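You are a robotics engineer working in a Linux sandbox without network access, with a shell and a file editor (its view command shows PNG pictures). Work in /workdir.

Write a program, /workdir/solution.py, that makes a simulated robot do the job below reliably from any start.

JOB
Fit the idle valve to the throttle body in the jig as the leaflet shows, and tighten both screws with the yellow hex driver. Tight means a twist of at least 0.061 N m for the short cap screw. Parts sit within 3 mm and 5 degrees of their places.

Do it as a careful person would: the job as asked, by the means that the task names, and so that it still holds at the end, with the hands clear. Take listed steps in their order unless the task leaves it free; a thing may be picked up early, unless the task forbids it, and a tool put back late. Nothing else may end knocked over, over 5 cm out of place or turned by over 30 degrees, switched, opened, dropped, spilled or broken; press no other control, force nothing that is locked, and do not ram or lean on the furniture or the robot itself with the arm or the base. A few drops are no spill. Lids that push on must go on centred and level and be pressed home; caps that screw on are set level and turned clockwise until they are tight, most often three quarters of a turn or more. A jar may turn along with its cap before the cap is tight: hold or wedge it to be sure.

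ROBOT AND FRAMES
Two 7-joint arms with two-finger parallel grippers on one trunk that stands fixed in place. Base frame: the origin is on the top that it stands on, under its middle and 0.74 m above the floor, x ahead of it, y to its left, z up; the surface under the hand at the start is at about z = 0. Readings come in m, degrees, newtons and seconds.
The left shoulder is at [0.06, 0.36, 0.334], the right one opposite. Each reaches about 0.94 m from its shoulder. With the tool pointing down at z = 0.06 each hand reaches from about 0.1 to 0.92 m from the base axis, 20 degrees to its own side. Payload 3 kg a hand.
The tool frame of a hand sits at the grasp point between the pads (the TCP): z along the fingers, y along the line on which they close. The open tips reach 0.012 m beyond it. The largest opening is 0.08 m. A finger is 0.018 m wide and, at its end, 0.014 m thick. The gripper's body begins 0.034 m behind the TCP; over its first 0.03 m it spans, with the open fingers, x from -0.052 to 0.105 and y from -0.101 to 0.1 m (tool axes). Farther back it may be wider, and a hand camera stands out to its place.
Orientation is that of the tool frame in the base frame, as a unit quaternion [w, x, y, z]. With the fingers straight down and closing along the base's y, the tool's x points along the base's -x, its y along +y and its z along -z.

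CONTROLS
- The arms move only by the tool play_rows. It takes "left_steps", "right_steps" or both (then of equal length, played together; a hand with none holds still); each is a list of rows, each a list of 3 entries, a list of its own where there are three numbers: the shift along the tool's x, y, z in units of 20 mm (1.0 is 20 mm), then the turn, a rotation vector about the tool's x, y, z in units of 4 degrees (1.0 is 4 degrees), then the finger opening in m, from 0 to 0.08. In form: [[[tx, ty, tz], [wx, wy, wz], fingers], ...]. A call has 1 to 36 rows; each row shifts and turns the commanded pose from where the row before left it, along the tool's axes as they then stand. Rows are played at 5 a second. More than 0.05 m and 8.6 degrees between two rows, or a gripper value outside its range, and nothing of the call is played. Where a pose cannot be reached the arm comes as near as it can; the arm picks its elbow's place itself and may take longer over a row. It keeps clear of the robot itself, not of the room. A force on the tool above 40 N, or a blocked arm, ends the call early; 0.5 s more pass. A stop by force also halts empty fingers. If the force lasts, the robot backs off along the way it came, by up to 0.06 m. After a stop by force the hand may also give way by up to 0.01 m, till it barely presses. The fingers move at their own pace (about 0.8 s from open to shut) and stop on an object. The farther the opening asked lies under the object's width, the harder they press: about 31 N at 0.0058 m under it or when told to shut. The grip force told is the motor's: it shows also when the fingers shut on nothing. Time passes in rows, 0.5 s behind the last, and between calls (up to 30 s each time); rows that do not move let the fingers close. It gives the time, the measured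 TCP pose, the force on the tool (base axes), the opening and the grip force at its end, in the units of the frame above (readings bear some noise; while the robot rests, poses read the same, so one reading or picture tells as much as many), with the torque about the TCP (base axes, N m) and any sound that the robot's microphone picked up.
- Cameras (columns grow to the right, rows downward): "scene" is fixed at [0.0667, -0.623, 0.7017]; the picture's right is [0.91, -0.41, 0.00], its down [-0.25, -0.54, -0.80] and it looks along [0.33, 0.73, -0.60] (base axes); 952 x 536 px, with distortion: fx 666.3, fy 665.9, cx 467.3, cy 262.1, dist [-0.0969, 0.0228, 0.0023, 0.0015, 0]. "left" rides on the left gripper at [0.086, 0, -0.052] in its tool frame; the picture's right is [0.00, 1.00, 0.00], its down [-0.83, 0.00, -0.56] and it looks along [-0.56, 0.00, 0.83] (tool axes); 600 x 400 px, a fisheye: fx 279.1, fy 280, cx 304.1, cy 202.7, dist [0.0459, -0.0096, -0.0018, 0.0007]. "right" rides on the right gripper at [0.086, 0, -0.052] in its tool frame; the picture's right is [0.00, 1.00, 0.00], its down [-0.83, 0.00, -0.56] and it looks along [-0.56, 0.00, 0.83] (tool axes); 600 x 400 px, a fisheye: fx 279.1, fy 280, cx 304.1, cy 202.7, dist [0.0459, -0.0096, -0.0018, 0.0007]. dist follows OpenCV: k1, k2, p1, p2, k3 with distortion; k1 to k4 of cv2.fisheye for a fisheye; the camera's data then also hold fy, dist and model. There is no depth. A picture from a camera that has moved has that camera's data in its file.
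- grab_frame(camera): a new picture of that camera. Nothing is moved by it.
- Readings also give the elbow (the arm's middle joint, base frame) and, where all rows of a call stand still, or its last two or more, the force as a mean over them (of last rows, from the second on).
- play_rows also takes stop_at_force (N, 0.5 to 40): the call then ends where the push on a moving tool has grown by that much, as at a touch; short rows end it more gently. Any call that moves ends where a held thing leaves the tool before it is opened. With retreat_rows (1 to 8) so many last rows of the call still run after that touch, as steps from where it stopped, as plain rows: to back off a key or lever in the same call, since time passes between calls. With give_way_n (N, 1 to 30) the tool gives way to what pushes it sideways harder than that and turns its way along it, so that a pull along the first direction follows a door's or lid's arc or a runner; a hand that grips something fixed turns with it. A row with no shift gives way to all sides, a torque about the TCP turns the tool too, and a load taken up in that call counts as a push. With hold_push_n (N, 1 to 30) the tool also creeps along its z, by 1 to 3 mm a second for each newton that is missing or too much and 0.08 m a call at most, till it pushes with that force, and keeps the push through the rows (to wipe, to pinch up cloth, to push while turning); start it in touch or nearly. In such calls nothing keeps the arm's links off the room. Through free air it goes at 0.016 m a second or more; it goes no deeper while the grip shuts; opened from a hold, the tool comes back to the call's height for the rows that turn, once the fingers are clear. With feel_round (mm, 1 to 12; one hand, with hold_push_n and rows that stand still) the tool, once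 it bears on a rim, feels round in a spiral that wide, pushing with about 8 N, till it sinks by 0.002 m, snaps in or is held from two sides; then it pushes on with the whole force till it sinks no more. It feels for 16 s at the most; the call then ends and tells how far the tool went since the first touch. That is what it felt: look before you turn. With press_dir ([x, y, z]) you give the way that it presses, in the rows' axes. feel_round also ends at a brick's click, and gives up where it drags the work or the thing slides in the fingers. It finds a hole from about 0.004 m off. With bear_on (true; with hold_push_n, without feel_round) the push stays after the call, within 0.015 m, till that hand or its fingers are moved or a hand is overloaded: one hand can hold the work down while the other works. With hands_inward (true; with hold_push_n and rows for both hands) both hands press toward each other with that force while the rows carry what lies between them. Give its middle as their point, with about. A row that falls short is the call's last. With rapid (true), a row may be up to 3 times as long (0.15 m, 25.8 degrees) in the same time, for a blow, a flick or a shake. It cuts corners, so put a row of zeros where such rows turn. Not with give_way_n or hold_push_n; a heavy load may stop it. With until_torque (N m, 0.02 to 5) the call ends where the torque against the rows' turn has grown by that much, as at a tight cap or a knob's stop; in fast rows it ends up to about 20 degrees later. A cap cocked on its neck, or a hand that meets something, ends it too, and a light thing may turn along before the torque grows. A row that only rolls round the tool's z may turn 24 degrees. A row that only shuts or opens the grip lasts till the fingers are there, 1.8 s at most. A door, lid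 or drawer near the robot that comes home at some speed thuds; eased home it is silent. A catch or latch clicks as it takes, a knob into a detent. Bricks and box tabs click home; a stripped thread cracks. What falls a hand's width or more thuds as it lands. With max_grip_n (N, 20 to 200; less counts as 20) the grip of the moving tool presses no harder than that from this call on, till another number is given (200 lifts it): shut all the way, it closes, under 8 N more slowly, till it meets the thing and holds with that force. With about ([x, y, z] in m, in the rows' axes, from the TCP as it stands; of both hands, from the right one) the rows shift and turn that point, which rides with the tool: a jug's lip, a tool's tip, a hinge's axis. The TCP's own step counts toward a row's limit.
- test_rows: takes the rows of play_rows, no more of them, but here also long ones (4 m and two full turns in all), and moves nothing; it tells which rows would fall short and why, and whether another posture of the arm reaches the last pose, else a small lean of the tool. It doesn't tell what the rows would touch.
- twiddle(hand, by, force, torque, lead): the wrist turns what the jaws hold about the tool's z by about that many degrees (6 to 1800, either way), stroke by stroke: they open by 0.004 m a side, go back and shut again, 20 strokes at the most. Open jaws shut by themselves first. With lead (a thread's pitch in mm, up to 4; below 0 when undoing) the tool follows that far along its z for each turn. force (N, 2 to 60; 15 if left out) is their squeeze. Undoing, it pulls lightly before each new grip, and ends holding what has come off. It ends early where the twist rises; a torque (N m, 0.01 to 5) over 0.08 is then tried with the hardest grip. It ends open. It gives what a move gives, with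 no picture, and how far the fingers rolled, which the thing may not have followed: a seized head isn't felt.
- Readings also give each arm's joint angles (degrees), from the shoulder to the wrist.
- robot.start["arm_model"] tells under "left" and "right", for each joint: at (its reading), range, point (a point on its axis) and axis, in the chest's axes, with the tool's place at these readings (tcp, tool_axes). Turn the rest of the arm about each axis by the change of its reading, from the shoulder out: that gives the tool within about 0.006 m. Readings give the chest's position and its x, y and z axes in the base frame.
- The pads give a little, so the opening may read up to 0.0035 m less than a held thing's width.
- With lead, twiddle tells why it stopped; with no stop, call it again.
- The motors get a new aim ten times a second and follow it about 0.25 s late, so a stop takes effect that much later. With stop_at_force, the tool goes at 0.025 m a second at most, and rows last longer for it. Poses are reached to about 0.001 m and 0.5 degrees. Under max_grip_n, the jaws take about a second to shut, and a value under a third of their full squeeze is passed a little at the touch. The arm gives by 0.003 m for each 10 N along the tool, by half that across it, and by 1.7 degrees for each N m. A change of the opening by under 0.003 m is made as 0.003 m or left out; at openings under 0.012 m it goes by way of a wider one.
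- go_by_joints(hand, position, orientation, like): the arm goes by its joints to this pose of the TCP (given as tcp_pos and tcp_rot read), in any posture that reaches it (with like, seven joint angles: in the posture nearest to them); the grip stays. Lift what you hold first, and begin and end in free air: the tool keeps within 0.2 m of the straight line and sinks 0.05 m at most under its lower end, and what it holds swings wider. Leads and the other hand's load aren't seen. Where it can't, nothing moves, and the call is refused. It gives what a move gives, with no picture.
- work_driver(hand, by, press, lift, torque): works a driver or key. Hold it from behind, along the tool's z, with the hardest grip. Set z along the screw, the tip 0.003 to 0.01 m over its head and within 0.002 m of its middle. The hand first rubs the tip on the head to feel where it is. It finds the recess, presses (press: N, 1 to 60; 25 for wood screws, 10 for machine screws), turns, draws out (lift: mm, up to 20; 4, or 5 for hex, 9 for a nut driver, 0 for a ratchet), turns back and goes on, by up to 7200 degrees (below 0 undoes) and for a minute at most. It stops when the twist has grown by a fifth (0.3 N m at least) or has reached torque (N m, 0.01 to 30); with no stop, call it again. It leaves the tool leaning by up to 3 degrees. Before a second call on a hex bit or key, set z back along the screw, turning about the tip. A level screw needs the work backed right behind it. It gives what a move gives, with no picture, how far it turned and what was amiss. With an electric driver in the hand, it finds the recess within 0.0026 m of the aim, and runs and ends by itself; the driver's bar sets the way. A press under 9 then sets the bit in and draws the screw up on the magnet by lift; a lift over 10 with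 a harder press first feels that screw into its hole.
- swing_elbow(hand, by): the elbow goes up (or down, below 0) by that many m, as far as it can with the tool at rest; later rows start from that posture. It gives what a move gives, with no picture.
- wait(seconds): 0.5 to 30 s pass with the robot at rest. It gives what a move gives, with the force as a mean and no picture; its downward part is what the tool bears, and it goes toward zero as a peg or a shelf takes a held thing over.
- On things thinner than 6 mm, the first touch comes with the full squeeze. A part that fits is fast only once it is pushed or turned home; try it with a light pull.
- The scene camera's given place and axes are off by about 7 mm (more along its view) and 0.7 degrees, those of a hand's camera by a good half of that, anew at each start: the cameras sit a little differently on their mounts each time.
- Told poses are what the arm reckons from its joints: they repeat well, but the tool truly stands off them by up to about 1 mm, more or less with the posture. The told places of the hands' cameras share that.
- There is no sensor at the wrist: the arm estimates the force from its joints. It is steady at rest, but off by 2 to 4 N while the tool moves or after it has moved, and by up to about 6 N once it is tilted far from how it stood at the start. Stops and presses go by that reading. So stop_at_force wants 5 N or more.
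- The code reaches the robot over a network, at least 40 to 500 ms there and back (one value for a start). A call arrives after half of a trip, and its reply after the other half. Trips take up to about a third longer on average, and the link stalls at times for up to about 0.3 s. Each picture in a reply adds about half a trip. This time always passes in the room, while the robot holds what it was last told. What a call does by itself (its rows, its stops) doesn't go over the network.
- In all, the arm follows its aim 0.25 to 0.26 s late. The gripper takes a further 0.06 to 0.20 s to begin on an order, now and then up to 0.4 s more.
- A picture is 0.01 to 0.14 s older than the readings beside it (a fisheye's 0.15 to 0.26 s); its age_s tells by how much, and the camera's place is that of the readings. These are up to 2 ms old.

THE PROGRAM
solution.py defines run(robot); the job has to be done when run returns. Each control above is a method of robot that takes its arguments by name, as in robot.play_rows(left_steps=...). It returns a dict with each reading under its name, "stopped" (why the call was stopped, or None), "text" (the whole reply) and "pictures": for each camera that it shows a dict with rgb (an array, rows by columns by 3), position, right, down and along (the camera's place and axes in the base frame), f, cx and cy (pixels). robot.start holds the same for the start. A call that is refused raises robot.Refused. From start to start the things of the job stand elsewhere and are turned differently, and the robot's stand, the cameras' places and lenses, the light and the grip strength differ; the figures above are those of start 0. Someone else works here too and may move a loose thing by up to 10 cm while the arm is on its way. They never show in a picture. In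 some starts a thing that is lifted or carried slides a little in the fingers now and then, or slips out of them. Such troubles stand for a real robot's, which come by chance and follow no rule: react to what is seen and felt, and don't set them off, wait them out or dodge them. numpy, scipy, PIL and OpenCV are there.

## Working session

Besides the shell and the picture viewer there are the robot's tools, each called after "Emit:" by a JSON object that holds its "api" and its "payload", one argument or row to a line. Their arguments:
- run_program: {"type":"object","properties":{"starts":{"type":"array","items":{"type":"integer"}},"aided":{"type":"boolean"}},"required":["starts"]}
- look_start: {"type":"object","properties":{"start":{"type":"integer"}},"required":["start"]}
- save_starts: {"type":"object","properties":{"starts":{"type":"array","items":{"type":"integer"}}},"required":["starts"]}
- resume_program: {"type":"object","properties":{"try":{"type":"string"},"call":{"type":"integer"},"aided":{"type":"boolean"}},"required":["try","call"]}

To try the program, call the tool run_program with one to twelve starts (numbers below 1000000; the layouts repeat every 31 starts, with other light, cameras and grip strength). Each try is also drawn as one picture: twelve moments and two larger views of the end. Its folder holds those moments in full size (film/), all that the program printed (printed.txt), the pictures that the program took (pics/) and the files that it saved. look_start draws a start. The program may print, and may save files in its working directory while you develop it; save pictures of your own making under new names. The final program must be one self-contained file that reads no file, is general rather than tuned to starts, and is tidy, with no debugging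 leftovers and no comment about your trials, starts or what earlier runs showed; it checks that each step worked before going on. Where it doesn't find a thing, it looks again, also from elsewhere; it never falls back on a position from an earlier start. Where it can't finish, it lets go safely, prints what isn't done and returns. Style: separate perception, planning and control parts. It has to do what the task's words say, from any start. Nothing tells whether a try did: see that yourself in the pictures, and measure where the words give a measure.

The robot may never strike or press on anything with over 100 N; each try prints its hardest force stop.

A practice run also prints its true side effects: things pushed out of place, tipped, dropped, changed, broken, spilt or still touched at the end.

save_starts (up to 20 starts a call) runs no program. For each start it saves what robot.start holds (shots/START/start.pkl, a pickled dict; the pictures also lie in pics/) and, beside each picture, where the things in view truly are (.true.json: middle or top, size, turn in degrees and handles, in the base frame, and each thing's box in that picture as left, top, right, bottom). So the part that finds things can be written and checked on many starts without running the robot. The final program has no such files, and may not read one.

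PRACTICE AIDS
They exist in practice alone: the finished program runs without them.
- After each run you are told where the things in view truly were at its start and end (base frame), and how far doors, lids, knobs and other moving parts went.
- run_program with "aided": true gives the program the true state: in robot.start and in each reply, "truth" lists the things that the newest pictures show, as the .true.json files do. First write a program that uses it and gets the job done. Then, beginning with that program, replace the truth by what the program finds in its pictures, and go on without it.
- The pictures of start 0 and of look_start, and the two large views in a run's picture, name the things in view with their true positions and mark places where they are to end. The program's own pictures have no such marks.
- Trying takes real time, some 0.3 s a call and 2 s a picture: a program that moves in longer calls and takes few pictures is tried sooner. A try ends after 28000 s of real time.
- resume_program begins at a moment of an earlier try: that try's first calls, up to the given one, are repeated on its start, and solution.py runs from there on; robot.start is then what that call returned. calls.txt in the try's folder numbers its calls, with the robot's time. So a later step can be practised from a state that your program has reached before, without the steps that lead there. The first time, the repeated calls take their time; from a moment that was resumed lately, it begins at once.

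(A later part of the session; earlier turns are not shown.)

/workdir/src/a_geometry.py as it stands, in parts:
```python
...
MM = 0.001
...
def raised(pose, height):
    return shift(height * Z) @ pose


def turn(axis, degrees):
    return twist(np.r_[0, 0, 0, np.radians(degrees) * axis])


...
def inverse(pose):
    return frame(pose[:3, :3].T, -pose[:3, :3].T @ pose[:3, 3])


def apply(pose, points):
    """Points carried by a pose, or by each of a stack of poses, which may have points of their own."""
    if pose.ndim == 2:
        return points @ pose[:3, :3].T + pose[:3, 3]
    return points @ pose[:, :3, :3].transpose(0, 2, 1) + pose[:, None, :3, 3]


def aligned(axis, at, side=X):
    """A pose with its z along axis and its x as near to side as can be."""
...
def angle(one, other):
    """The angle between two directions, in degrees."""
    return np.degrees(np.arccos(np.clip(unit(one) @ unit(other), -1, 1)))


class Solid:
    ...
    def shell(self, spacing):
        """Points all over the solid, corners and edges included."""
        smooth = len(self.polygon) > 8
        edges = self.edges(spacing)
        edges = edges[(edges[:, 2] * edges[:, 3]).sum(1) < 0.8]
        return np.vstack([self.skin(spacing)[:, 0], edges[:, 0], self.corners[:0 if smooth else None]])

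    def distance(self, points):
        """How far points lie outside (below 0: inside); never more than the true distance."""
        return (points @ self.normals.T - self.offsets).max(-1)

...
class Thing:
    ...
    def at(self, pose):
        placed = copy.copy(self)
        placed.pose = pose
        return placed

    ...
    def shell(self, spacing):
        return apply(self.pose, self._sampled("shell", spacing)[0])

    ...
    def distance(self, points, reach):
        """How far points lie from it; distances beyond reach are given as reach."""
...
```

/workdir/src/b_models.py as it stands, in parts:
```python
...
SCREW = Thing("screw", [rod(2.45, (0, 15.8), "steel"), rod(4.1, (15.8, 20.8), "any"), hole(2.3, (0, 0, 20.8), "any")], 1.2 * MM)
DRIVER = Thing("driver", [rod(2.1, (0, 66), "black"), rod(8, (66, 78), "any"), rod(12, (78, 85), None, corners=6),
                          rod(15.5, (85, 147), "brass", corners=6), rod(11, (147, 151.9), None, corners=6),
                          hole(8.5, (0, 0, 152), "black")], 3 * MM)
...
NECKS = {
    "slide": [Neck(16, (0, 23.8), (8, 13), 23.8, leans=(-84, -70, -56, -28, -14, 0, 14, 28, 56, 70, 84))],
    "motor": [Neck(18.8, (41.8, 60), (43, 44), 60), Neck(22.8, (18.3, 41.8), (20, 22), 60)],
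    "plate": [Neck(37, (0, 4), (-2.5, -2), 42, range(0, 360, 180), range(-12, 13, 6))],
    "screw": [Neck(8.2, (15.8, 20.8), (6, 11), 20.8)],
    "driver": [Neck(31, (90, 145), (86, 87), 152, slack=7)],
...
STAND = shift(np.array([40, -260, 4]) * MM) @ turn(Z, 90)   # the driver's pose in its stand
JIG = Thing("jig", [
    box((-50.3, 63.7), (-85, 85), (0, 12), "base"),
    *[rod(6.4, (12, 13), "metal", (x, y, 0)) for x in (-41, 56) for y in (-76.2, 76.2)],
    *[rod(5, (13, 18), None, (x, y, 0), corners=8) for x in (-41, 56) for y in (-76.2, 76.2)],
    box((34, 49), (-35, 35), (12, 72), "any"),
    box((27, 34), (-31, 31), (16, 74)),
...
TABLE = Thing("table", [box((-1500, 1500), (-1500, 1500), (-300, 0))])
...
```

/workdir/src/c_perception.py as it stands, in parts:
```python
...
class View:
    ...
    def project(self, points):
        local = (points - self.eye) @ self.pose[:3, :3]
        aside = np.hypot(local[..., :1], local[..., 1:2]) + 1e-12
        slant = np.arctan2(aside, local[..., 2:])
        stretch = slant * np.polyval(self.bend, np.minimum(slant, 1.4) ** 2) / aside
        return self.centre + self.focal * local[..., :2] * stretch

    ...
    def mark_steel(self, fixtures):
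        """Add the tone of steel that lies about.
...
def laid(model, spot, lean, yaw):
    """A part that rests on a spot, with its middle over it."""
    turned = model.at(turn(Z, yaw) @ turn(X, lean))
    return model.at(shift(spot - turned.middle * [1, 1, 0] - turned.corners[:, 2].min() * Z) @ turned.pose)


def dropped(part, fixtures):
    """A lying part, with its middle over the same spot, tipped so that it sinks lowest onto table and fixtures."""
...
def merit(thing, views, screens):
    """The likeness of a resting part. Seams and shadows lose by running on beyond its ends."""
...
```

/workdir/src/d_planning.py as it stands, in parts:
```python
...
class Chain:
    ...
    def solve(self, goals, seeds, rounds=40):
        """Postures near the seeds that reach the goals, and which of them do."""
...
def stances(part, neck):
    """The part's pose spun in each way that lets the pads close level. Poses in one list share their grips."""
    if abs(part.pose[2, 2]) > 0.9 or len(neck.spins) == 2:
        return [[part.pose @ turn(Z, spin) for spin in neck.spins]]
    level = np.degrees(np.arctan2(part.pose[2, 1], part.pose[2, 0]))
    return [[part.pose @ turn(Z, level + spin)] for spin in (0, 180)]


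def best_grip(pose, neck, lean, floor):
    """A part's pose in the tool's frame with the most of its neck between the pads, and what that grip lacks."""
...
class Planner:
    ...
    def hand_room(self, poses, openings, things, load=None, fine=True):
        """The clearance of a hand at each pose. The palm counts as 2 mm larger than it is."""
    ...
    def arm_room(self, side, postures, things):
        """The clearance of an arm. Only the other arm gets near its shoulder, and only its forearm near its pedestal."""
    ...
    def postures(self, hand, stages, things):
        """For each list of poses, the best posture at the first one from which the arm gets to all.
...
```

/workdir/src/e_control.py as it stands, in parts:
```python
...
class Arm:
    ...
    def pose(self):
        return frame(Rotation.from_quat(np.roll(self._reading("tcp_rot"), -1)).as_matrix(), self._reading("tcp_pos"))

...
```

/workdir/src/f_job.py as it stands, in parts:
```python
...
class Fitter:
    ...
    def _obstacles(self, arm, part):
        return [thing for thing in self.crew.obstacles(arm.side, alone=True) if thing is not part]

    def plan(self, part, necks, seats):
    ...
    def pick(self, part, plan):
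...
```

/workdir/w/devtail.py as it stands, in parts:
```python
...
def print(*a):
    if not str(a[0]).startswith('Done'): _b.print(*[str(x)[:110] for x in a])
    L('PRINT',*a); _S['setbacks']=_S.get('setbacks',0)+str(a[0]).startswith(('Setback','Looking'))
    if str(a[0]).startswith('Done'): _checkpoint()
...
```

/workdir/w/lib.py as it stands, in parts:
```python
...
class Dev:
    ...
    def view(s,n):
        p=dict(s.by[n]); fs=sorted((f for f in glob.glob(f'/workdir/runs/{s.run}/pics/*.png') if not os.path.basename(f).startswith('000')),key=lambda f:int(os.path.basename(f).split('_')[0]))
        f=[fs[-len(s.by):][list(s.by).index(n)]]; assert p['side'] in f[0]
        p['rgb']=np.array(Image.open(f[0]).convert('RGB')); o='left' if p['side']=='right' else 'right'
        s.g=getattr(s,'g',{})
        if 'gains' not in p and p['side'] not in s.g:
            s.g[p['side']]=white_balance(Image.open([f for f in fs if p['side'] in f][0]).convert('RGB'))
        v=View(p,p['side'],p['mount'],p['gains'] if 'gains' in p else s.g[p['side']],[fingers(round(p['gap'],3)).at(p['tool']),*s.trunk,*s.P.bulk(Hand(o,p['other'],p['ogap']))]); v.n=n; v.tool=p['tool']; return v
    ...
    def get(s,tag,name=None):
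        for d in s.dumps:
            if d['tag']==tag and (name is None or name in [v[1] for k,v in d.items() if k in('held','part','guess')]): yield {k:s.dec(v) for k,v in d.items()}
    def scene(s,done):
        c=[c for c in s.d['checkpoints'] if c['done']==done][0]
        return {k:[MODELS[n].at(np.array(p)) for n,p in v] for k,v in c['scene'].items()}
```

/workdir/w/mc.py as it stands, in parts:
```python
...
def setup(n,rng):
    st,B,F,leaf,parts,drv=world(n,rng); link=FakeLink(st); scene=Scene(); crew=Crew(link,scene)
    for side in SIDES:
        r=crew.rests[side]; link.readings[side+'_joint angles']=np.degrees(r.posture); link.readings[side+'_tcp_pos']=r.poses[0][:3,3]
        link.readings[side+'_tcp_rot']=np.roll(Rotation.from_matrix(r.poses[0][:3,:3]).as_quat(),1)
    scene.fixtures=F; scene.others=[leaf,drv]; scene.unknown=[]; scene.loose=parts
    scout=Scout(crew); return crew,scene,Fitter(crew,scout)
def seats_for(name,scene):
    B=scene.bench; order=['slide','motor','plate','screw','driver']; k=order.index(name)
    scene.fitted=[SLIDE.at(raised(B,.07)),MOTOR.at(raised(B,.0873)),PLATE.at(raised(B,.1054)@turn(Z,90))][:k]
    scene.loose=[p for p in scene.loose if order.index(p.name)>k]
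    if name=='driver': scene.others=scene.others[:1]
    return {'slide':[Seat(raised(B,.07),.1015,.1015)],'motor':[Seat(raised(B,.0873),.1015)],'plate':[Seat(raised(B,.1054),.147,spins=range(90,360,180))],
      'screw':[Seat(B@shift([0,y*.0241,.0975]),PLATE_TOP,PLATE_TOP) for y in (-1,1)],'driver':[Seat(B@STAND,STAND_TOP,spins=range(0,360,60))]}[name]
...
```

View /workdir/w/a.jpg

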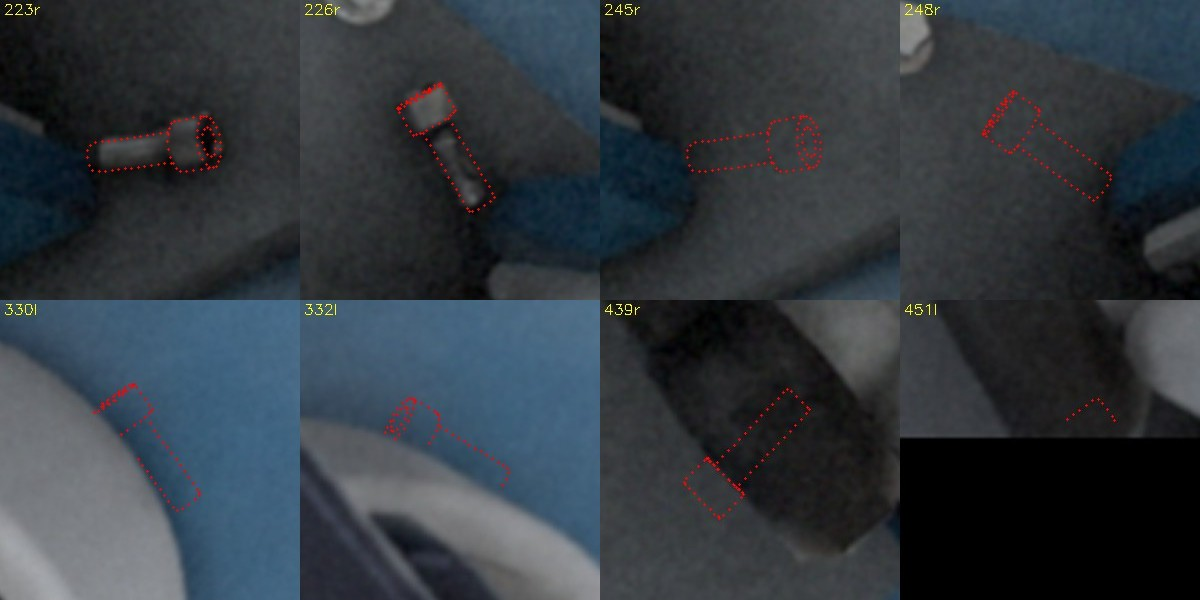

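```bash
cd /workdir && sed -n '/^def floor_under/,$p' src/c_perception.py; cat w/lib.py | sed -n '/^class Dev/,$p'
```

```text
def floor_under(points, fixtures):
    """The height of the table, or of the flat top of a fixture, under each point."""
    heights = np.zeros(len(points))
    for thing in fixtures:
        local = apply(inverse(thing.pose), points)
        for solid in thing.solids:
            if solid.colour in ("metal", "base") and len(solid.polygon) == 4:
                over = ((local > solid.bounds[0]) & (local < solid.bounds[1]))[:, :2].all(1)
                heights[over] = np.maximum(heights[over], thing.pose[2, 3] + solid.high)
    return heights


def laid(model, spot, lean, yaw):
    """A part that rests on a spot, with its middle over it."""
    turned = model.at(turn(Z, yaw) @ turn(X, lean))
    return model.at(shift(spot - turned.middle * [1, 1, 0] - turned.corners[:, 2].min() * Z) @ turned.pose)


def dropped(part, fixtures):
    """A lying part, with its middle over the same spot, tipped so that it sinks lowest onto table and fixtures."""
    axes = (X, Y) if part.name == "plate" else [unit(np.cross(Z, part.pose[:3, 2]))]
    tips = np.array([turn(axis, tip) for axis in axes for tip in range(-48, 49, 3)])
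    points = apply(tips, part.shell(np.ptp(part.bounds, axis=0).max() / 12) - part.middle)
    floors = floor_under((points + part.middle).reshape(-1, 3), fixtures).reshape(points.shape[:2])
    heights = (floors - points[..., 2]).max(1)
    return part.at(shift(np.r_[part.middle[:2], heights.min()]) @ tips[heights.argmin()] @ shift(-part.middle) @ part.pose)


def suspects(model, views, fixtures, screens, middle, reach):
    """Spots within reach of middle where a part's telltale colour shows in the pictures, the best first."""
    size = model.bounds[1] - model.bounds[0]
    cell = max(MM, max(reach) / 300)
    xs, ys = (np.arange(centre - half, centre + half, cell) for centre, half in zip(middle, reach))
    spots = grid(xs, ys, [0])
    spots[:, 2] = floor_under(spots, fixtures)
    above = spots + size.min() * 0.6 * Z
    total, weight = np.zeros(len(spots)), np.zeros(len(spots))
    for view in views:
        sharpness = view.sees(above, screens) / ((above - view.eye) ** 2).sum(1)
        tone = sample(view.tones[TELLTALE[model.name]], view.project(above).reshape(len(xs), len(ys), 2))
        total, weight = total + sharpness * tone.ravel(), weight + sharpness
    for thing in fixtures:
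        total[thing.hides(spots, thing.middle + 20 * Z)] = 0
    total[(MAST.distance(spots, 0.02) < 3 * MM) | (spots[:, 0] < NEAR_EDGE)] = 0
    chart = cv2.GaussianBlur((total / (weight + 1e-6)).reshape(len(xs), len(ys)), (0, 0), 0.35 * size[1] / cell)
    window = np.ones((2 * int(0.4 * min(size.max(), 0.04) / cell) + 1,) * 2, np.uint8)
    peaks = np.flatnonzero((chart == cv2.dilate(chart, window)) & (chart > 0.1))
    peaks = peaks[np.argsort(-chart.flat[peaks])]
    return spots[peaks], chart.flat[peaks]


def settle(thing, views, screens):
    """Fit a resting part's pose to the pictures."""
    upward = np.abs(thing.pose[2, :3]) > 0.6
    slack = Slack([thing], np.where(upward, 0.6, 3), np.where(upward, 8, 1 if abs(thing.pose[2, 2]) > 0.999 else 4))
    views = [copy.copy(view) for view in views]
    adjust(views, [thing], screens, [slack, *wobbles(views, 0.25)], (4, 3, 2, 1.5))


def merit(thing, views, screens):
    """The likeness of a resting part. Seams and shadows lose by running on beyond its ends."""
    if abs(min(other.distance(thing.shell(3 * MM), 0.01).min() for other in [TABLE, *screens])) > 2.5 * MM:
        return 0.0
    core = apply(thing.pose, np.outer(np.linspace(0.15, 0.85, 5) * thing.bounds[1][2], Z))
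    if any(other.hides(core[2:3], core[2] + Z)[0] or other.distance(core, 1).min() < 0.3 * MM for other in screens):
        return 0.0
    along = thing.pose[:3, 2] * [1, 1, 0] * thing.bounds[1][2]
    scores = likeness(thing, views, screens, np.array([0 * along, along, -along]))
    shown = max(view.sees(thing.shell(3 * MM) + MM * Z, screens).mean() for view in views)
    return (scores[0] - (scores[1:].max() if abs(thing.pose[2, 2]) < 0.5 else 0)) * ramp(shown, 0.2, 0.6)


def examine(model, spot, views, fixtures, screens, askew=False):
    """How well a part that rests near a spot explains the pictures at best, and that part.

    Askew, it does not rest flat but has one end up on a fixture.
    """
    size = model.bounds[1] - model.bounds[0]
    probe = spot + size.min() * Z + np.array([X, -X, Y, -Y]) * size.min() / 2
    views = sorted(views, key=lambda view: view.scale(spot) / (view.sees(probe, screens).mean() + 0.01))[:3]
    reach = 0.3 * size.max() + 2 * MM
    steps = np.arange(-reach, reach, max(1.5 * views[0].scale(spot), reach / 10))
    turns = [(lean, yaw) for lean in RESTS[model.name]
             for yaw in (range(0, 180, 8) if model is PLATE else range(0, 360, 12) if lean % 180 else [0])]
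    if askew:
        flats = [laid(model, spot + step, lean, yaw) for step in grid(*[np.linspace(-reach, reach, 5)] * 2, [0])
                 for lean, yaw in turns if lean % 180 or model is PLATE]
        guesses = [guess for guess, flat in zip([dropped(flat, fixtures) for flat in flats], flats)
                   if angle(guess.pose[:3, 2], flat.pose[:3, 2]) > 5]
        guesses = best_match(guesses, views, screens, grid(*[steps[np.abs(steps) < 0.35 * reach]] * 2, [0]))[:4] if guesses else []
        guesses = [dropped(guess, fixtures) for guess in guesses]
    else:
        floors = floor_under(spot + grid(*[np.linspace(-0.4, 0.4, 15)] * 2, [0]) * size[0], fixtures)
        guesses = [laid(model, np.r_[spot[:2], height], *way) for height in {spot[2], floors.max()} for way in turns]
        guesses = best_match(guesses, views, screens, grid(steps, steps, [0]))[:4]
    for thing in guesses:
        settle(thing, views, screens)
    return max(((merit(thing, views, screens), thing) for thing in guesses), key=lambda guess: guess[0], default=(0, None))


def identify(model, middle, views, fixtures, screens):
    """How well a part near a place explains close views at best, and that part."""
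    spots = suspects(model, views, fixtures, screens, middle[:2], (0.03, 0.03))[0][:3]
    spots = [*spots, np.r_[middle[:2], floor_under(middle[None], fixtures)]]
    found = [(*examine(model, spot, views, fixtures, screens), spot) for spot in spots]
    score, part, spot = max(found, key=lambda entry: entry[0])
    if score < 0.75 and min(thing.distance(spot[None], 1)[0] for thing in fixtures) < 0.7 * np.ptp(model.bounds, axis=0).max():
        other_score, other = examine(model, spot, views, fixtures, screens, askew=True)
        if 0.9 * other_score > score and sum(agreement([view], other, screens) > 0.25 for view in views) > 1:
            return other_score, other
        tipped = dropped(part, fixtures) if abs(part.pose[2, 2]) < 0.5 else part
        if angle(tipped.pose[:3, 2], part.pose[:3, 2]) > 7 and merit(tipped, views, screens) > 0.7 * score:
            return score, tipped
    return score, part


def hole_seen(slide, views, screens):
    """Above 0 where the pictures show the slide's hole at its upper end, below 0 at its lower, else 0."""
    length, votes = SLIDE.bounds[1][2], []
    rings = np.array([np.column_stack([circle(radius, corners=12), np.zeros(12)]) for radius in (0.8, 1.6, 2.4, 6)])
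    for view, (height, way) in itertools.product(views, ((length, 1), (0, -1))):
        points = apply(slide.pose, rings + height * Z)
        facing = unit(view.eye - points[0, 0]) @ slide.pose[:3, 2] * way
        if facing > 0.5 and view.scale(points[0, 0]) < 0.9 * MM and view.sees(np.vstack(points), screens).mean() > 0.8:
            light = sample(view.image, view.project(points)).mean(2)
            votes.append(way * np.clip(0.62 - np.percentile(light[:3], 20) / np.median(light[3]), -0.3, 0.3))
    return np.mean(votes) if votes else 0.0


def slide_in_bore(slide, views):
    """Whether the pictures show brass, with a hole in it, where the slide's top belongs."""
    ring = apply(slide.pose, np.column_stack([circle(5.8, corners=24), np.full(24, SLIDE.bounds[1][2])]))
    brass = max(sample(view.tones["brass"], view.project(ring)).mean() for view in views)
    return brass > 0.3 and hole_seen(slide, views, []) > 0


def register(views, fixtures, fitted, screens, loose=()):
    """Bring close views into line with the fixtures, and loose slacks with the views. A fitted plate may turn."""
    slacks = [Slack([part], 0, (0, 0, 2)) for part in fitted if part.name == "plate"] + list(loose)
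    things = fixtures + fitted + [slack.movers[0] for slack in loose]
    adjust(views, things, screens, slacks + wobbles(views, 0.4 if loose else 0.8), (3, 2, 1.5) if loose else (5, 3, 2))


def find_held(held, tool, views, fixtures, fitted, screens, doubt):
    """Where a held part truly is, and its likeness.

    It is taken to have slid or swung between the pads only where that fits better by the factor doubt.
    """
    register(views, fixtures, fitted, screens + [held])
    things, pivot = fixtures + fitted + screens, tool @ shift(8 * MM * Z)
    guesses = [held.at(held.pose)]
    if len(views) > 1:
        lever = np.linalg.norm(held.corners - pivot[:3, 3], axis=1).max()
        swings, slides = np.arange(-8, 9), grid(np.arange(-7, 8), (-1, 0, 1), np.arange(-6, 12)) * MM
        swung = [held.at(pivot @ turn(Y, np.degrees(swing * 1.5 * MM / lever)) @ inverse(pivot) @ held.pose) for swing in swings]
        doubts = np.abs(swings) / 20, np.linalg.norm(slides, axis=1) / 0.04
        guesses += best_match(swung, views, things, slides @ tool[:3, :3].T, doubts)[:3]
    scores = []
    for guess in guesses:
        own = [copy.copy(view) for view in views]
        register(own, fixtures, fitted, screens, [Slack([guess], 1, (0.5, 1, 1))])
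        shown = sum(len(view.outline(guess, things)[0]) for view in own)
        scores.append((likeness(guess, own, things)[0], np.sqrt(shown), np.exp(-apart(guess.pose, held.pose) / 0.03)))
    best = np.argmax(np.prod(scores, 1) * ([doubt] + [score > 0.25 for score, *_ in scores[1:]]))
    return guesses[best], scores[best][0]


def find_seated(part, rise, views, fixtures, fitted, screens):
    """Where a part truly is that should be in its seat or stuck up to rise above it, and its likeness."""
    register(views, fixtures, fitted, screens + [part])
    shifts = grid(np.arange(-2, 3) * MM, np.arange(-2, 3) * MM, np.arange(-MM, rise, MM))
    part = best_match([part], views, fixtures + fitted + screens, shifts, (0, np.linalg.norm(shifts, axis=1) / 0.1))[0]
    register(views, fixtures, fitted, screens, [Slack([part], 1.5, (1.5, 1.5, 4))])
    return part, likeness(part, views, fixtures + fitted + screens)[0]
class Dev:
    def __init__(s,run):
        s.run=run; s.d=pickle.load(open(f'/workdir/runs/{run}/dev.pkl','rb')); s.P=Planner(s.d['start']); s.by={v['n']:v for v in s.d['views']}; s.dumps=s.d['dumps']
        s.trunk=[MAST]+[c.pedestal for c in s.P.chains.values()]
    def view(s,n):
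        p=dict(s.by[n]); fs=sorted((f for f in glob.glob(f'/workdir/runs/{s.run}/pics/*.png') if not os.path.basename(f).startswith('000')),key=lambda f:int(os.path.basename(f).split('_')[0]))
        f=[fs[-len(s.by):][list(s.by).index(n)]]; assert p['side'] in f[0]
        p['rgb']=np.array(Image.open(f[0]).convert('RGB')); o='left' if p['side']=='right' else 'right'
        s.g=getattr(s,'g',{})
        if 'gains' not in p and p['side'] not in s.g:
            s.g[p['side']]=white_balance(Image.open([f for f in fs if p['side'] in f][0]).convert('RGB'))
        v=View(p,p['side'],p['mount'],p['gains'] if 'gains' in p else s.g[p['side']],[fingers(round(p['gap'],3)).at(p['tool']),*s.trunk,*s.P.bulk(Hand(o,p['other'],p['ogap']))]); v.n=n; v.tool=p['tool']; return v
    def dec(s,x):
        if isinstance(x,tuple) and x and x[0]=='view': return s.view(x[1])
        if isinstance(x,tuple) and x and x[0]=='thing': return MODELS[x[1]].at(x[2])
        if isinstance(x,list): return [s.dec(y) for y in x]
        return x
    def get(s,tag,name=None):
        for d in s.dumps:
            if d['tag']==tag and (name is None or name in [v[1] for k,v in d.items() if k in('held','part','guess')]): yield {k:s.dec(v) for k,v in d.items()}
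    def scene(s,done):
        c=[c for c in s.d['checkpoints'] if c['done']==done][0]
        return {k:[MODELS[n].at(np.array(p)) for n,p in v] for k,v in c['scene'].items()}
```

```bash
cd /workdir && grep "^\[c226 \|^\[c451 " runs/043_start55/log.txt | grep examine | cut -c1-150; ls runs/043_start55/pics | grep png | sed -n '40,50p' | tr '\n' ' '; ls runs/043_start55/pics | wc -l
```

```text
[c226 t459 r482]    examine screw  0.26 [44. 48. 15.] tilt 90 2
[c226 t459 r483]    examine screw  0.00 [33. 25. 15.] tilt 84 2
[c226 t459 r483]    examine screw  0.03 [70. 77.  4.] tilt 83 2
[c226 t459 r484]    examine screw  0.26 [44. 47. 14.] tilt 90 2
[c451 t893 r825]    examine screw  0.35 [ 15. -43.  15.] tilt 85 2
[c451 t893 r826]    examine screw  0.09 [-42.  -0.  15.] tilt 85 2
[c451 t893 r826]    examine screw  0.09 [-28. -20.  16.] tilt 80 2
[c451 t893 r827]    examine screw  0.00 [-19. -20.  16.] tilt 82 2
218_right.png 220_right.png 223_right.png 226_right.png 239_left.png 260_right.png 263_right.png 268_right.png 284_right.png 287_right.png 295_left.png 424
```

```bash
cd /workdir/w && cat tr.py | head -30; cat > t50.py <<'E'
from mc import *
from lib import Dev
D=Dev('043_start55'); d=[x for x in D.get('inspect','screw') if x['n']==226][0]
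rng=np.random.default_rng(0); crew,scene,fit=setup(24,rng)
sc=D.scene(4); scene.fixtures=sc['fixtures']; scene.others=sc['others']; B=scene.bench
seats=seats_for('screw',scene); part=d['found']; scene.loose=[part]
for v in d['views']: v.mark_steel(scene.fixtures+scene.others)
tip=dropped(part,scene.fixtures); scr=[t for t in d['things']]
print('merit',merit(part,d['views'],scr),merit(tip,d['views'],scr))
for p in (part,tip):
    scene.loose=[p]; pl=fit.plan(p,NECKS['screw'],seats); print((apply(inverse(B),p.middle)*1000).round(1),angle(p.pose[:3,2],Z),pl and (pl.pick.side,pl.cost,angle(pl.pick.poses[1][:3,2],-Z)))
for yaw in range(0,360,30):
    p=laid(SCREW,apply(B,np.array([.043,.048,.012])),84,yaw); scene.loose=[p]
    if JIG.at(B).distance(p.shell(2*MM),.01).min()<-.0005: continue
    pl=fit.plan(p,NECKS['screw'],seats); print(yaw,p.pose[:2,2].round(2),pl and (pl.pick.side,round(pl.cost,1),round(angle(pl.pick.poses[1][:3,2],-Z))))
E
python3 t50.py
```

```text
from tp import *
def hands_of(st,P,fixed):
    hands={}
    for side,way in (('left',1),('right',-1)):
        poses=np.array([aligned(-Z,(0.3,0.52*way,0.38),heading(a)) for a in (180,150,210)])
        hands[side]=Hand(side,P.choose(Hand(side,np.radians(st[side+'_joint angles']),.08),poses[:,None],np.zeros(3),fixed+[LOW_AIR]).posture,.08)
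    return hands
if __name__=='__main__':
 for n in map(int,sys.argv[1:]):
    st,B,F,leaf,parts,drv=world(n,np.random.default_rng(0)); P=Planner(st); fixed=[TABLE,MAST]+[c.pedestal for c in P.chains.values()]; hands=hands_of(st,P,fixed)
    posts=[Seat(B@shift([0,y*.0241,.0975]),.1094,.1094) for y in (-1,1)]
    things=fixed+F+[leaf,drv,MOTOR.at(raised(B,.0871)),PLATE.at(raised(B,.1054)@turn(Z,90))]
    for p in parts:
        if p.name!='screw': continue
        fl=floor_under(p.middle[None],F)[0]; line=f'{n} {((p.middle-B[:3,3])*1000).round()[:2]} '; t0=time.time()
        def best(part,necks,seats):
            res=[P.transfer(hands[s],part,necks,fl,seats,things+P.bulk(hands['left' if s=='right' else 'right'])) for s in SIDES]
            return min([r.cost for r in res if r],default=None)
        for yaw in range(0,360,45):
            q=laid(SCREW,np.r_[p.middle[:2],fl],84,yaw)
            if min(f.distance(q.shell(.002),.01).min() for f in F)<-.0005: line+=' ---'; continue
            c=best(q,NECKS['screw'],posts[:1]),best(q,NECKS['screw'],posts[1:])
            line+=' '+'/'.join('%.0f'%x if x else 'X' for x in c)
            if None in c and not best(q,NECKS['screw'],spare_seats(SCREW,things[1:])): line+='!'
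        d,nk=bundle(p,fl); c=best(d,[nk],spare_seats(d,things[1:]))
        print(line,' bundle',c and round(c,1),'%.0fs'%(time.time()-t0),flush=True)
merit 0.2600363912368407 0.20655755919427438
[44.  47.4 14.3] 90.42570908403496 None
[44.  47.4 15.6] 84.42570908403496 None
0 [ 0.   -0.99] None
30 [ 0.5  -0.86] None
60 [ 0.86 -0.5 ] None
90 [ 0.99 -0.  ] None
120 [0.86 0.5 ] None
150 [0.5  0.86] None
180 [0.   0.99] None
210 [-0.5   0.86] None
240 [-0.86  0.5 ] None
270 [-0.99  0.  ] None
300 [-0.86 -0.5 ] None
330 [-0.5  -0.86] None
```

```bash
cd /workdir/w && cat > t51.py <<'E'
from mc import *
from lib import Dev
D=Dev('043_start55'); d=[x for x in D.get('inspect','screw') if x['n']==226][0]
rng=np.random.default_rng(0); crew,scene,fit=setup(24,rng); P=crew.planner
sc=D.scene(4); scene.fixtures=sc['fixtures']; scene.others=sc['others']; B=scene.bench
seats=seats_for('screw',scene); part=dropped(d['found'],scene.fixtures); scene.loose=[part]
neck=NECKS['screw'][0]; things=fit._obstacles(crew.arms['left'],part); print(B[:3,3],'leaflet',scene.others[0].pose[:3,3]-B[:3,3])
for poses in stances(part,neck):
  for lean in neck.leans:
    grip,lack=best_grip(poses[0],neck,lean,B[2,3]+.012); end=poses[0]@inverse(grip)
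    if end[2,2]>-.3: continue
    rooms=[(P.hand_room([raised(end,h) for h in (0,.006,.026,.07)],.0137,[t]).min()*1000,t.name) for t in things]
    print(lean,'lack %.1f'%lack,'z',end[:3,2].round(2),'x',end[:3,0].round(2),[(round(r,1),n) for r,n in sorted(rooms)[:3]])
E
python3 t51.py
```

```text
[ 0.309 -0.125 -0.   ] leaflet [0.105 0.073 0.   ]
-84 lack 0.2 z [-0.   -0.01 -1.  ] x [ 0.35  0.94 -0.01] [(np.float64(-10.7), 'leaflet'), (np.float64(-7.0), 'jig'), (np.float64(-2.4), 'plate')]
-70 lack 1.5 z [-0.09 -0.23 -0.97] x [ 0.33  0.91 -0.25] [(np.float64(-14.9), 'leaflet'), (np.float64(0.6), 'jig'), (np.float64(4.6), 'plate')]
-56 lack 2.4 z [-0.16 -0.45 -0.88] x [ 0.3   0.83 -0.48] [(np.float64(-20.6), 'leaflet'), (np.float64(0.6), 'jig'), (np.float64(11.9), 'holders')]
-42 lack 2.3 z [-0.23 -0.63 -0.74] x [ 0.26  0.69 -0.67] [(np.float64(-29.0), 'leaflet'), (np.float64(-9.9), 'table'), (np.float64(0.8), 'jig')]
-28 lack 1.8 z [-0.29 -0.78 -0.55] x [ 0.19  0.52 -0.83] [(np.float64(-38.7), 'leaflet'), (np.float64(-36.2), 'table'), (np.float64(0.9), 'jig')]
-14 lack 0.5 z [-0.33 -0.88 -0.34] x [ 0.12  0.31 -0.94] [(np.float64(-60.0), 'table'), (np.float64(-44.7), 'leaflet'), (np.float64(-0.2), 'holders')]
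14 lack 0.5 z [-0.33 -0.88 -0.34] x [-0.12 -0.31  0.94] [(np.float64(-43.0), 'leaflet'), (np.float64(-12.0), 'table'), (np.float64(-1.8), 'holders')]
28 lack 1.8 z [-0.29 -0.78 -0.55] x [-0.19 -0.52  0.83] [(np.float64(-38.7), 'leaflet'), (np.float64(0.9), 'jig'), (np.float64(4.7), 'table')]
42 lack 2.3 z [-0.23 -0.63 -0.74] x [-0.26 -0.69  0.67] [(np.float64(-29.0), 'leaflet'), (np.float64(0.8), 'jig'), (np.float64(12.4), 'plate')]
56 lack 2.4 z [-0.16 -0.45 -0.88] x [-0.3  -0.83  0.48] [(np.float64(-20.6), 'leaflet'), (np.float64(-3.6), 'motor'), (np.float64(-0.4), 'plate')]
70 lack 1.5 z [-0.09 -0.23 -0.97] x [-0.33 -0.91  0.25] [(np.float64(-14.9), 'leaflet'), (np.float64(-7.4), 'jig'), (np.float64(-3.5), 'plate')]
84 lack 0.2 z [-0.   -0.01 -1.  ] x [-0.35 -0.94  0.01] [(np.float64(-10.7), 'leaflet'), (np.float64(-8.1), 'jig'), (np.float64(-7.2), 'motor')]
```

```bash
cd /workdir/w && cat > vw.py <<'E'
# vw.py RUN x y z(mm rel bench) radius(mm) n...  -> a.jpg
from lib import *
D=Dev(sys.argv[1]); B=D.scene(1)['fixtures'][0].pose; c=apply(B,np.array(sys.argv[2:5],float)*MM); rad=float(sys.argv[5])*MM; ims=[]
ns=[int(n) for n in sys.argv[6:]]
for n in ns:
    n=min(D.by,key=lambda k:abs(k-n)); v=D.view(n); u=v.project(c); r=rad/np.linalg.norm(v.eye-c)*279; size=420; k=size/2/r
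    im=cv2.warpAffine(v.image,np.array([[-1/k,0,u[0]+r],[0,-1/k,u[1]+r]]),(size,size),flags=cv2.INTER_CUBIC|cv2.WARP_INVERSE_MAP)
    im=np.ascontiguousarray(np.clip(255*(im.clip(0)/200.)**.65,0,255).astype(np.uint8)); cv2.putText(im,str(n),(3,14),0,.5,(255,255,0)); ims.append(im)
w=min(3,len(ims))
while len(ims)%w: ims.append(0*ims[0])
cv2.imwrite('a.jpg',np.vstack([np.hstack(ims[i:i+w]) for i in range(0,len(ims),w)])[:,:,::-1],[1,88])
E
python3 vw.py 043_start55 10 30 12 110 230 245 271 274 277 281
```

```text
(no output)
```

View /workdir/w/a.jpg

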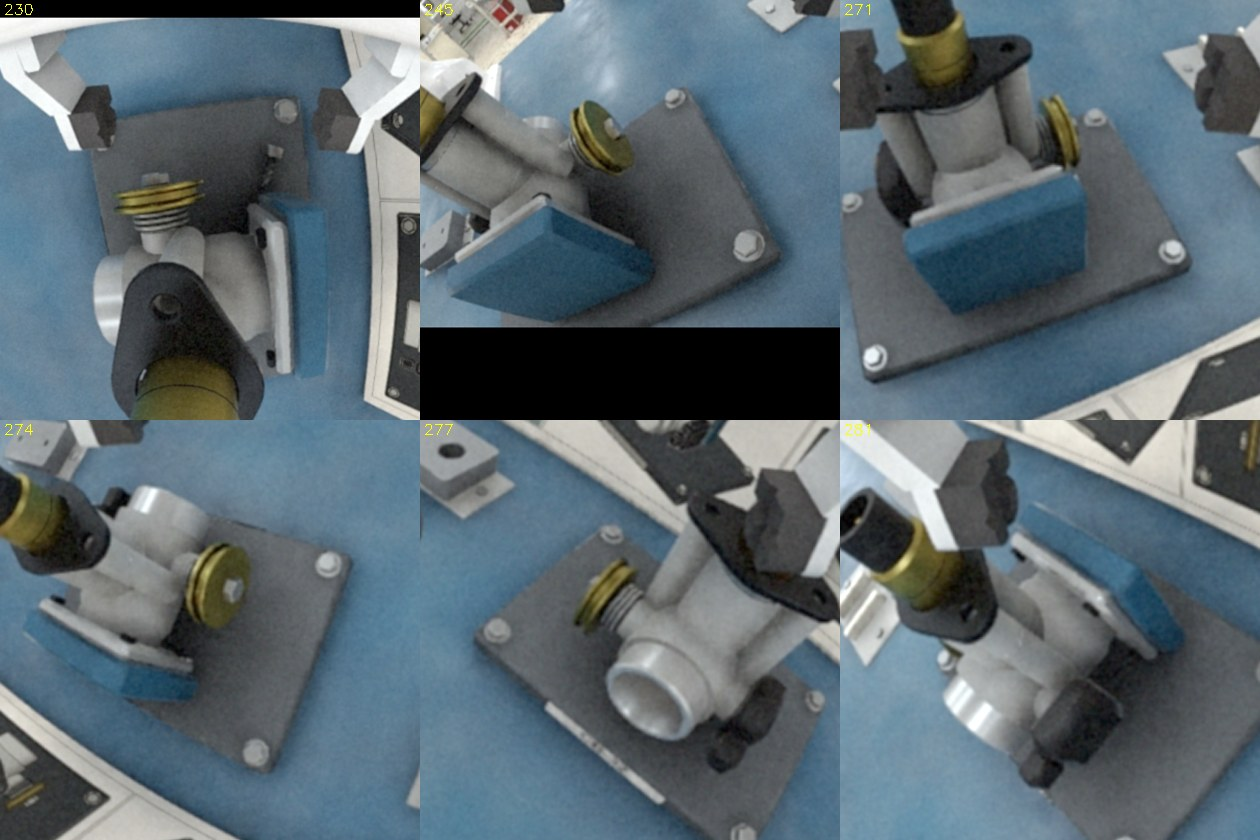

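```bash
cd /workdir/w && grep "^\[c36[0-9] \|^\[c37[0-4] \|^\[c49[4-9] " ../runs/043_start71/log.txt | grep "travel\|grip\|move" | cut -c1-170 | head -16; cat > t52.py <<'E'
from mc import *
from lib import Dev
D=Dev('043_start71'); rng=np.random.default_rng(0); crew,scene,fit=setup(9,rng); crew.planner=P=fit.planner=D.P
for k,v in D.scene(6).items(): setattr(scene,k,v)
print([t.name for t in scene.solid]); B=scene.bench
drv=[x for x in D.get('seated','driver')][0]['found']; drv=DRIVER.at(aligned(Z,(B@STAND)[:3,3],drv.pose[:3,0]))
h=list(D.get('held','driver'))[-1]; grip=inverse(h['tool'])@h['found'].pose; print(grip.round(4))
arm=crew.arms['left']; things=fit._obstacles(arm,None); ch=P.chains['left']
for spin in range(0,360,60):
    end=drv.pose@turn(Z,spin)@inverse(grip); st=[[raised(end,.106),end]]
    q,c=P.postures(arm.hand,st,things); q0,c0=P.postures(arm.hand,st,[TABLE])
    print(spin,end[:3,0].round(2),end[:3,2].round(3),'hand',[(round(P.hand_room([raised(end,z)],.036,things)[0]*1000,1)) for z in (0,.04,.07)],c.round(1),np.degrees(q[0]).round(),c0.round(1),np.degrees(q0[0]).round())
E
python3 t52.py
```

```text
[c365 t800 r736]    travel left [ 300. -385.  238.] cost 4.0 [ 55.  57.  35.  51. -29.  79.  -8.] off 2 6.2s
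[c371 t812 r743]   grip 0.0 -> 26.8 24.0
[c372 t814 r744]   move held [  41.17 -260.18   19.44] ax[-0.2  0.1 57.3] x-90 err[0.35 0.09 0.44] F[0.5 2.8 0.1] gap 26.8
[c373 t816 r746]   move held [  40.97 -259.88   44.54] ax[-0.2  0.1 57.3] x-90 err[0.15 0.39 0.54] F[ 0.8  1.5 -0.5] gap 26.8
[c374 t818 r748]   move held [  41.47 -259.78  114.74] ax[-0.2  0.1 57.3] x-90 err[0.65 0.49 0.74] F[ 0.8  0.1 -1.9] gap 26.8
[c495 t1120 r1079]   move held [  0.52 -23.73 164.72] ax[-0.7  0.2 57.3] x-17 err[-0.42 -0.19 -0.1 ] F[-0.4  1.7 -1.1] gap 26.8
[c497 t1124 r1084]    travel right [ 244. -701.  369.] cost 0.0 [ 15. -55. -55. 135. -45.  95. -45.] off 0 4.3s
['jig', 'holders', 'leaflet', 'slide', 'motor', 'plate', 'screw', 'screw']
[[-1.     0.004  0.009  0.001]
 [ 0.004  1.     0.001  0.   ]
 [-0.009  0.001 -1.     0.124]
 [ 0.     0.     0.     1.   ]]
0 [ 0.   -1.    0.01] [-0.001 -0.009 -1.   ] hand [np.float64(26.3), np.float64(26.3), np.float64(26.3)] [inf] [  73.   52.   -2.   54.    2.   74. -199.] [3.1] [  59.   54.   25.   53.  -21.   76. -190.]
60 [ 0.87 -0.5   0.01] [ 0.007 -0.005 -1.   ] hand [np.float64(30.0), np.float64(30.0), np.float64(30.0)] [inf] [  88.   56.  -31.   53.   25.   77. -147.] [2.] [  67.   52.   11.   53.   -9.   74. -134.]
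120 [0.87 0.5  0.01] [ 0.008  0.004 -1.   ] hand [np.float64(30.0), np.float64(30.0), np.float64(30.0)] [inf] [ 89.  58. -36.  50.  30.  79. -87.] [1.7] [ 69.  54.   7.  51.  -6.  76. -75.]
180 [-0.    1.    0.01] [ 0.001  0.009 -1.   ] hand [np.float64(26.1), np.float64(26.1), np.float64(26.1)] [inf] [ 90.  61. -40.  47.  34.  82. -28.] [1.8] [ 68.  55.   9.  48.  -7.  77. -15.]
240 [-0.87  0.5   0.01] [-0.007  0.005 -1.   ] hand [np.float64(30.0), np.float64(30.0), np.float64(30.0)] [inf] [  34.   86.   99.   65.  -90.   97. -202.] [2.1] [71. 55.  2. 49. -1. 77. 43.]
300 [-0.87 -0.5   0.01] [-0.008 -0.004 -1.   ] hand [np.float64(30.0), np.float64(30.0), np.float64(30.0)] [inf] [  38.   85.   98.   58.  -90.   98. -202.] [3.1] [ 75.  53.  -7.  52.   6.  75. 100.]
```

```bash
cd /workdir/w && cat >> t52.py <<'E'
print('---')
for spin in (120,180):
  end=drv.pose@turn(Z,spin)@inverse(grip)
  for z in (0,.05,.106):
    seeds=np.radians([[55,57,35,51,-29,79,-8]])+np.outer(np.linspace(-1,1,9),np.radians([-15,5,35,0,-28,0,0])); q,g=ch.solve(np.tile(raised(end,z),(9,1,1)),seeds)
    print(spin,z,[(int(np.degrees(a[2])),)+min((round(P.arm_room('left',a[None],[t])[0]*1000),t.name) for t in things) for a,ok in zip(q,g) if ok][::2])
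E
python3 t52.py | sed -n '/---/,$p'
```

```text
---
120 0 [(11, -42, 'pedestal'), (25, -40, 'pedestal'), (39, -33, 'pedestal'), (52, -27, 'pedestal'), (64, -23, 'pedestal')]
120 0.05 [(11, -44, 'pedestal'), (26, -45, 'pedestal'), (40, -37, 'pedestal'), (53, -30, 'pedestal'), (66, -25, 'pedestal')]
120 0.106 [(10, -39, 'pedestal'), (26, -44, 'pedestal'), (41, -41, 'pedestal'), (54, -34, 'pedestal'), (67, -28, 'pedestal')]
180 0 [(2, -40, 'pedestal'), (17, -41, 'pedestal'), (32, -36, 'pedestal'), (47, -29, 'pedestal'), (60, -23, 'pedestal')]
180 0.05 [(2, -45, 'pedestal'), (18, -45, 'pedestal'), (33, -40, 'pedestal'), (48, -32, 'pedestal'), (62, -26, 'pedestal')]
180 0.106 [(2, -41, 'pedestal'), (18, -44, 'pedestal'), (34, -43, 'pedestal'), (49, -35, 'pedestal'), (63, -29, 'pedestal')]
```

```bash
cd /workdir/w && sed -i 's/crew.planner=P=fit.planner=D.P/crew.planner=P=fit.planner=D.P; crew.trunk=D.trunk/' t52.py && python3 t52.py | tail -13 | sed 's/np.float64//g'
```

```text
0 [ 0.   -1.    0.01] [-0.001 -0.009 -1.   ] hand [(26.1), (26.1), (26.1)] [4.] [  55.   57.   35.   53.  -29.   77. -188.] [3.1] [  59.   54.   25.   53.  -21.   76. -190.]
60 [ 0.87 -0.5   0.01] [ 0.007 -0.005 -1.   ] hand [(30.0), (30.0), (30.0)] [inf] [  88.   56.  -31.   53.   25.   77. -147.] [2.] [  67.   52.   11.   53.   -9.   74. -134.]
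120 [0.87 0.5  0.01] [ 0.008  0.004 -1.   ] hand [(30.0), (30.0), (30.0)] [inf] [ 89.  58. -36.  50.  30.  79. -87.] [1.7] [ 69.  54.   7.  51.  -6.  76. -75.]
180 [-0.    1.    0.01] [ 0.001  0.009 -1.   ] hand [(25.8), (25.8), (25.8)] [inf] [ 90.  61. -40.  47.  34.  82. -28.] [1.8] [ 68.  55.   9.  48.  -7.  77. -15.]
240 [-0.87  0.5   0.01] [-0.007  0.005 -1.   ] hand [(30.0), (30.0), (30.0)] [inf] [  34.   86.   99.   65.  -90.   97. -202.] [2.1] [71. 55.  2. 49. -1. 77. 43.]
300 [-0.87 -0.5   0.01] [-0.008 -0.004 -1.   ] hand [(30.0), (30.0), (30.0)] [inf] [  38.   85.   98.   58.  -90.   98. -202.] [3.1] [ 75.  53.  -7.  52.   6.  75. 100.]
---
120 0 [(11, -12, 'pedestal'), (25, -4, 'pedestal'), (39, 3, 'pedestal'), (52, 9, 'pedestal'), (64, 13, 'pedestal')]
120 0.05 [(11, -13, 'pedestal'), (26, -5, 'pedestal'), (40, 2, 'pedestal'), (53, 8, 'pedestal'), (66, 12, 'pedestal')]
120 0.106 [(10, -14, 'pedestal'), (26, -7, 'pedestal'), (41, -1, 'pedestal'), (54, 5, 'pedestal'), (67, 9, 'pedestal')]
180 0 [(2, -15, 'pedestal'), (17, -7, 'pedestal'), (32, 1, 'pedestal'), (47, 8, 'pedestal'), (60, 13, 'pedestal')]
180 0.05 [(2, -15, 'pedestal'), (18, -8, 'pedestal'), (33, 0, 'pedestal'), (48, 6, 'pedestal'), (62, 11, 'pedestal')]
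180 0.106 [(2, -15, 'pedestal'), (18, -9, 'pedestal'), (34, -2, 'pedestal'), (49, 4, 'pedestal'), (63, 8, 'pedestal')]
```

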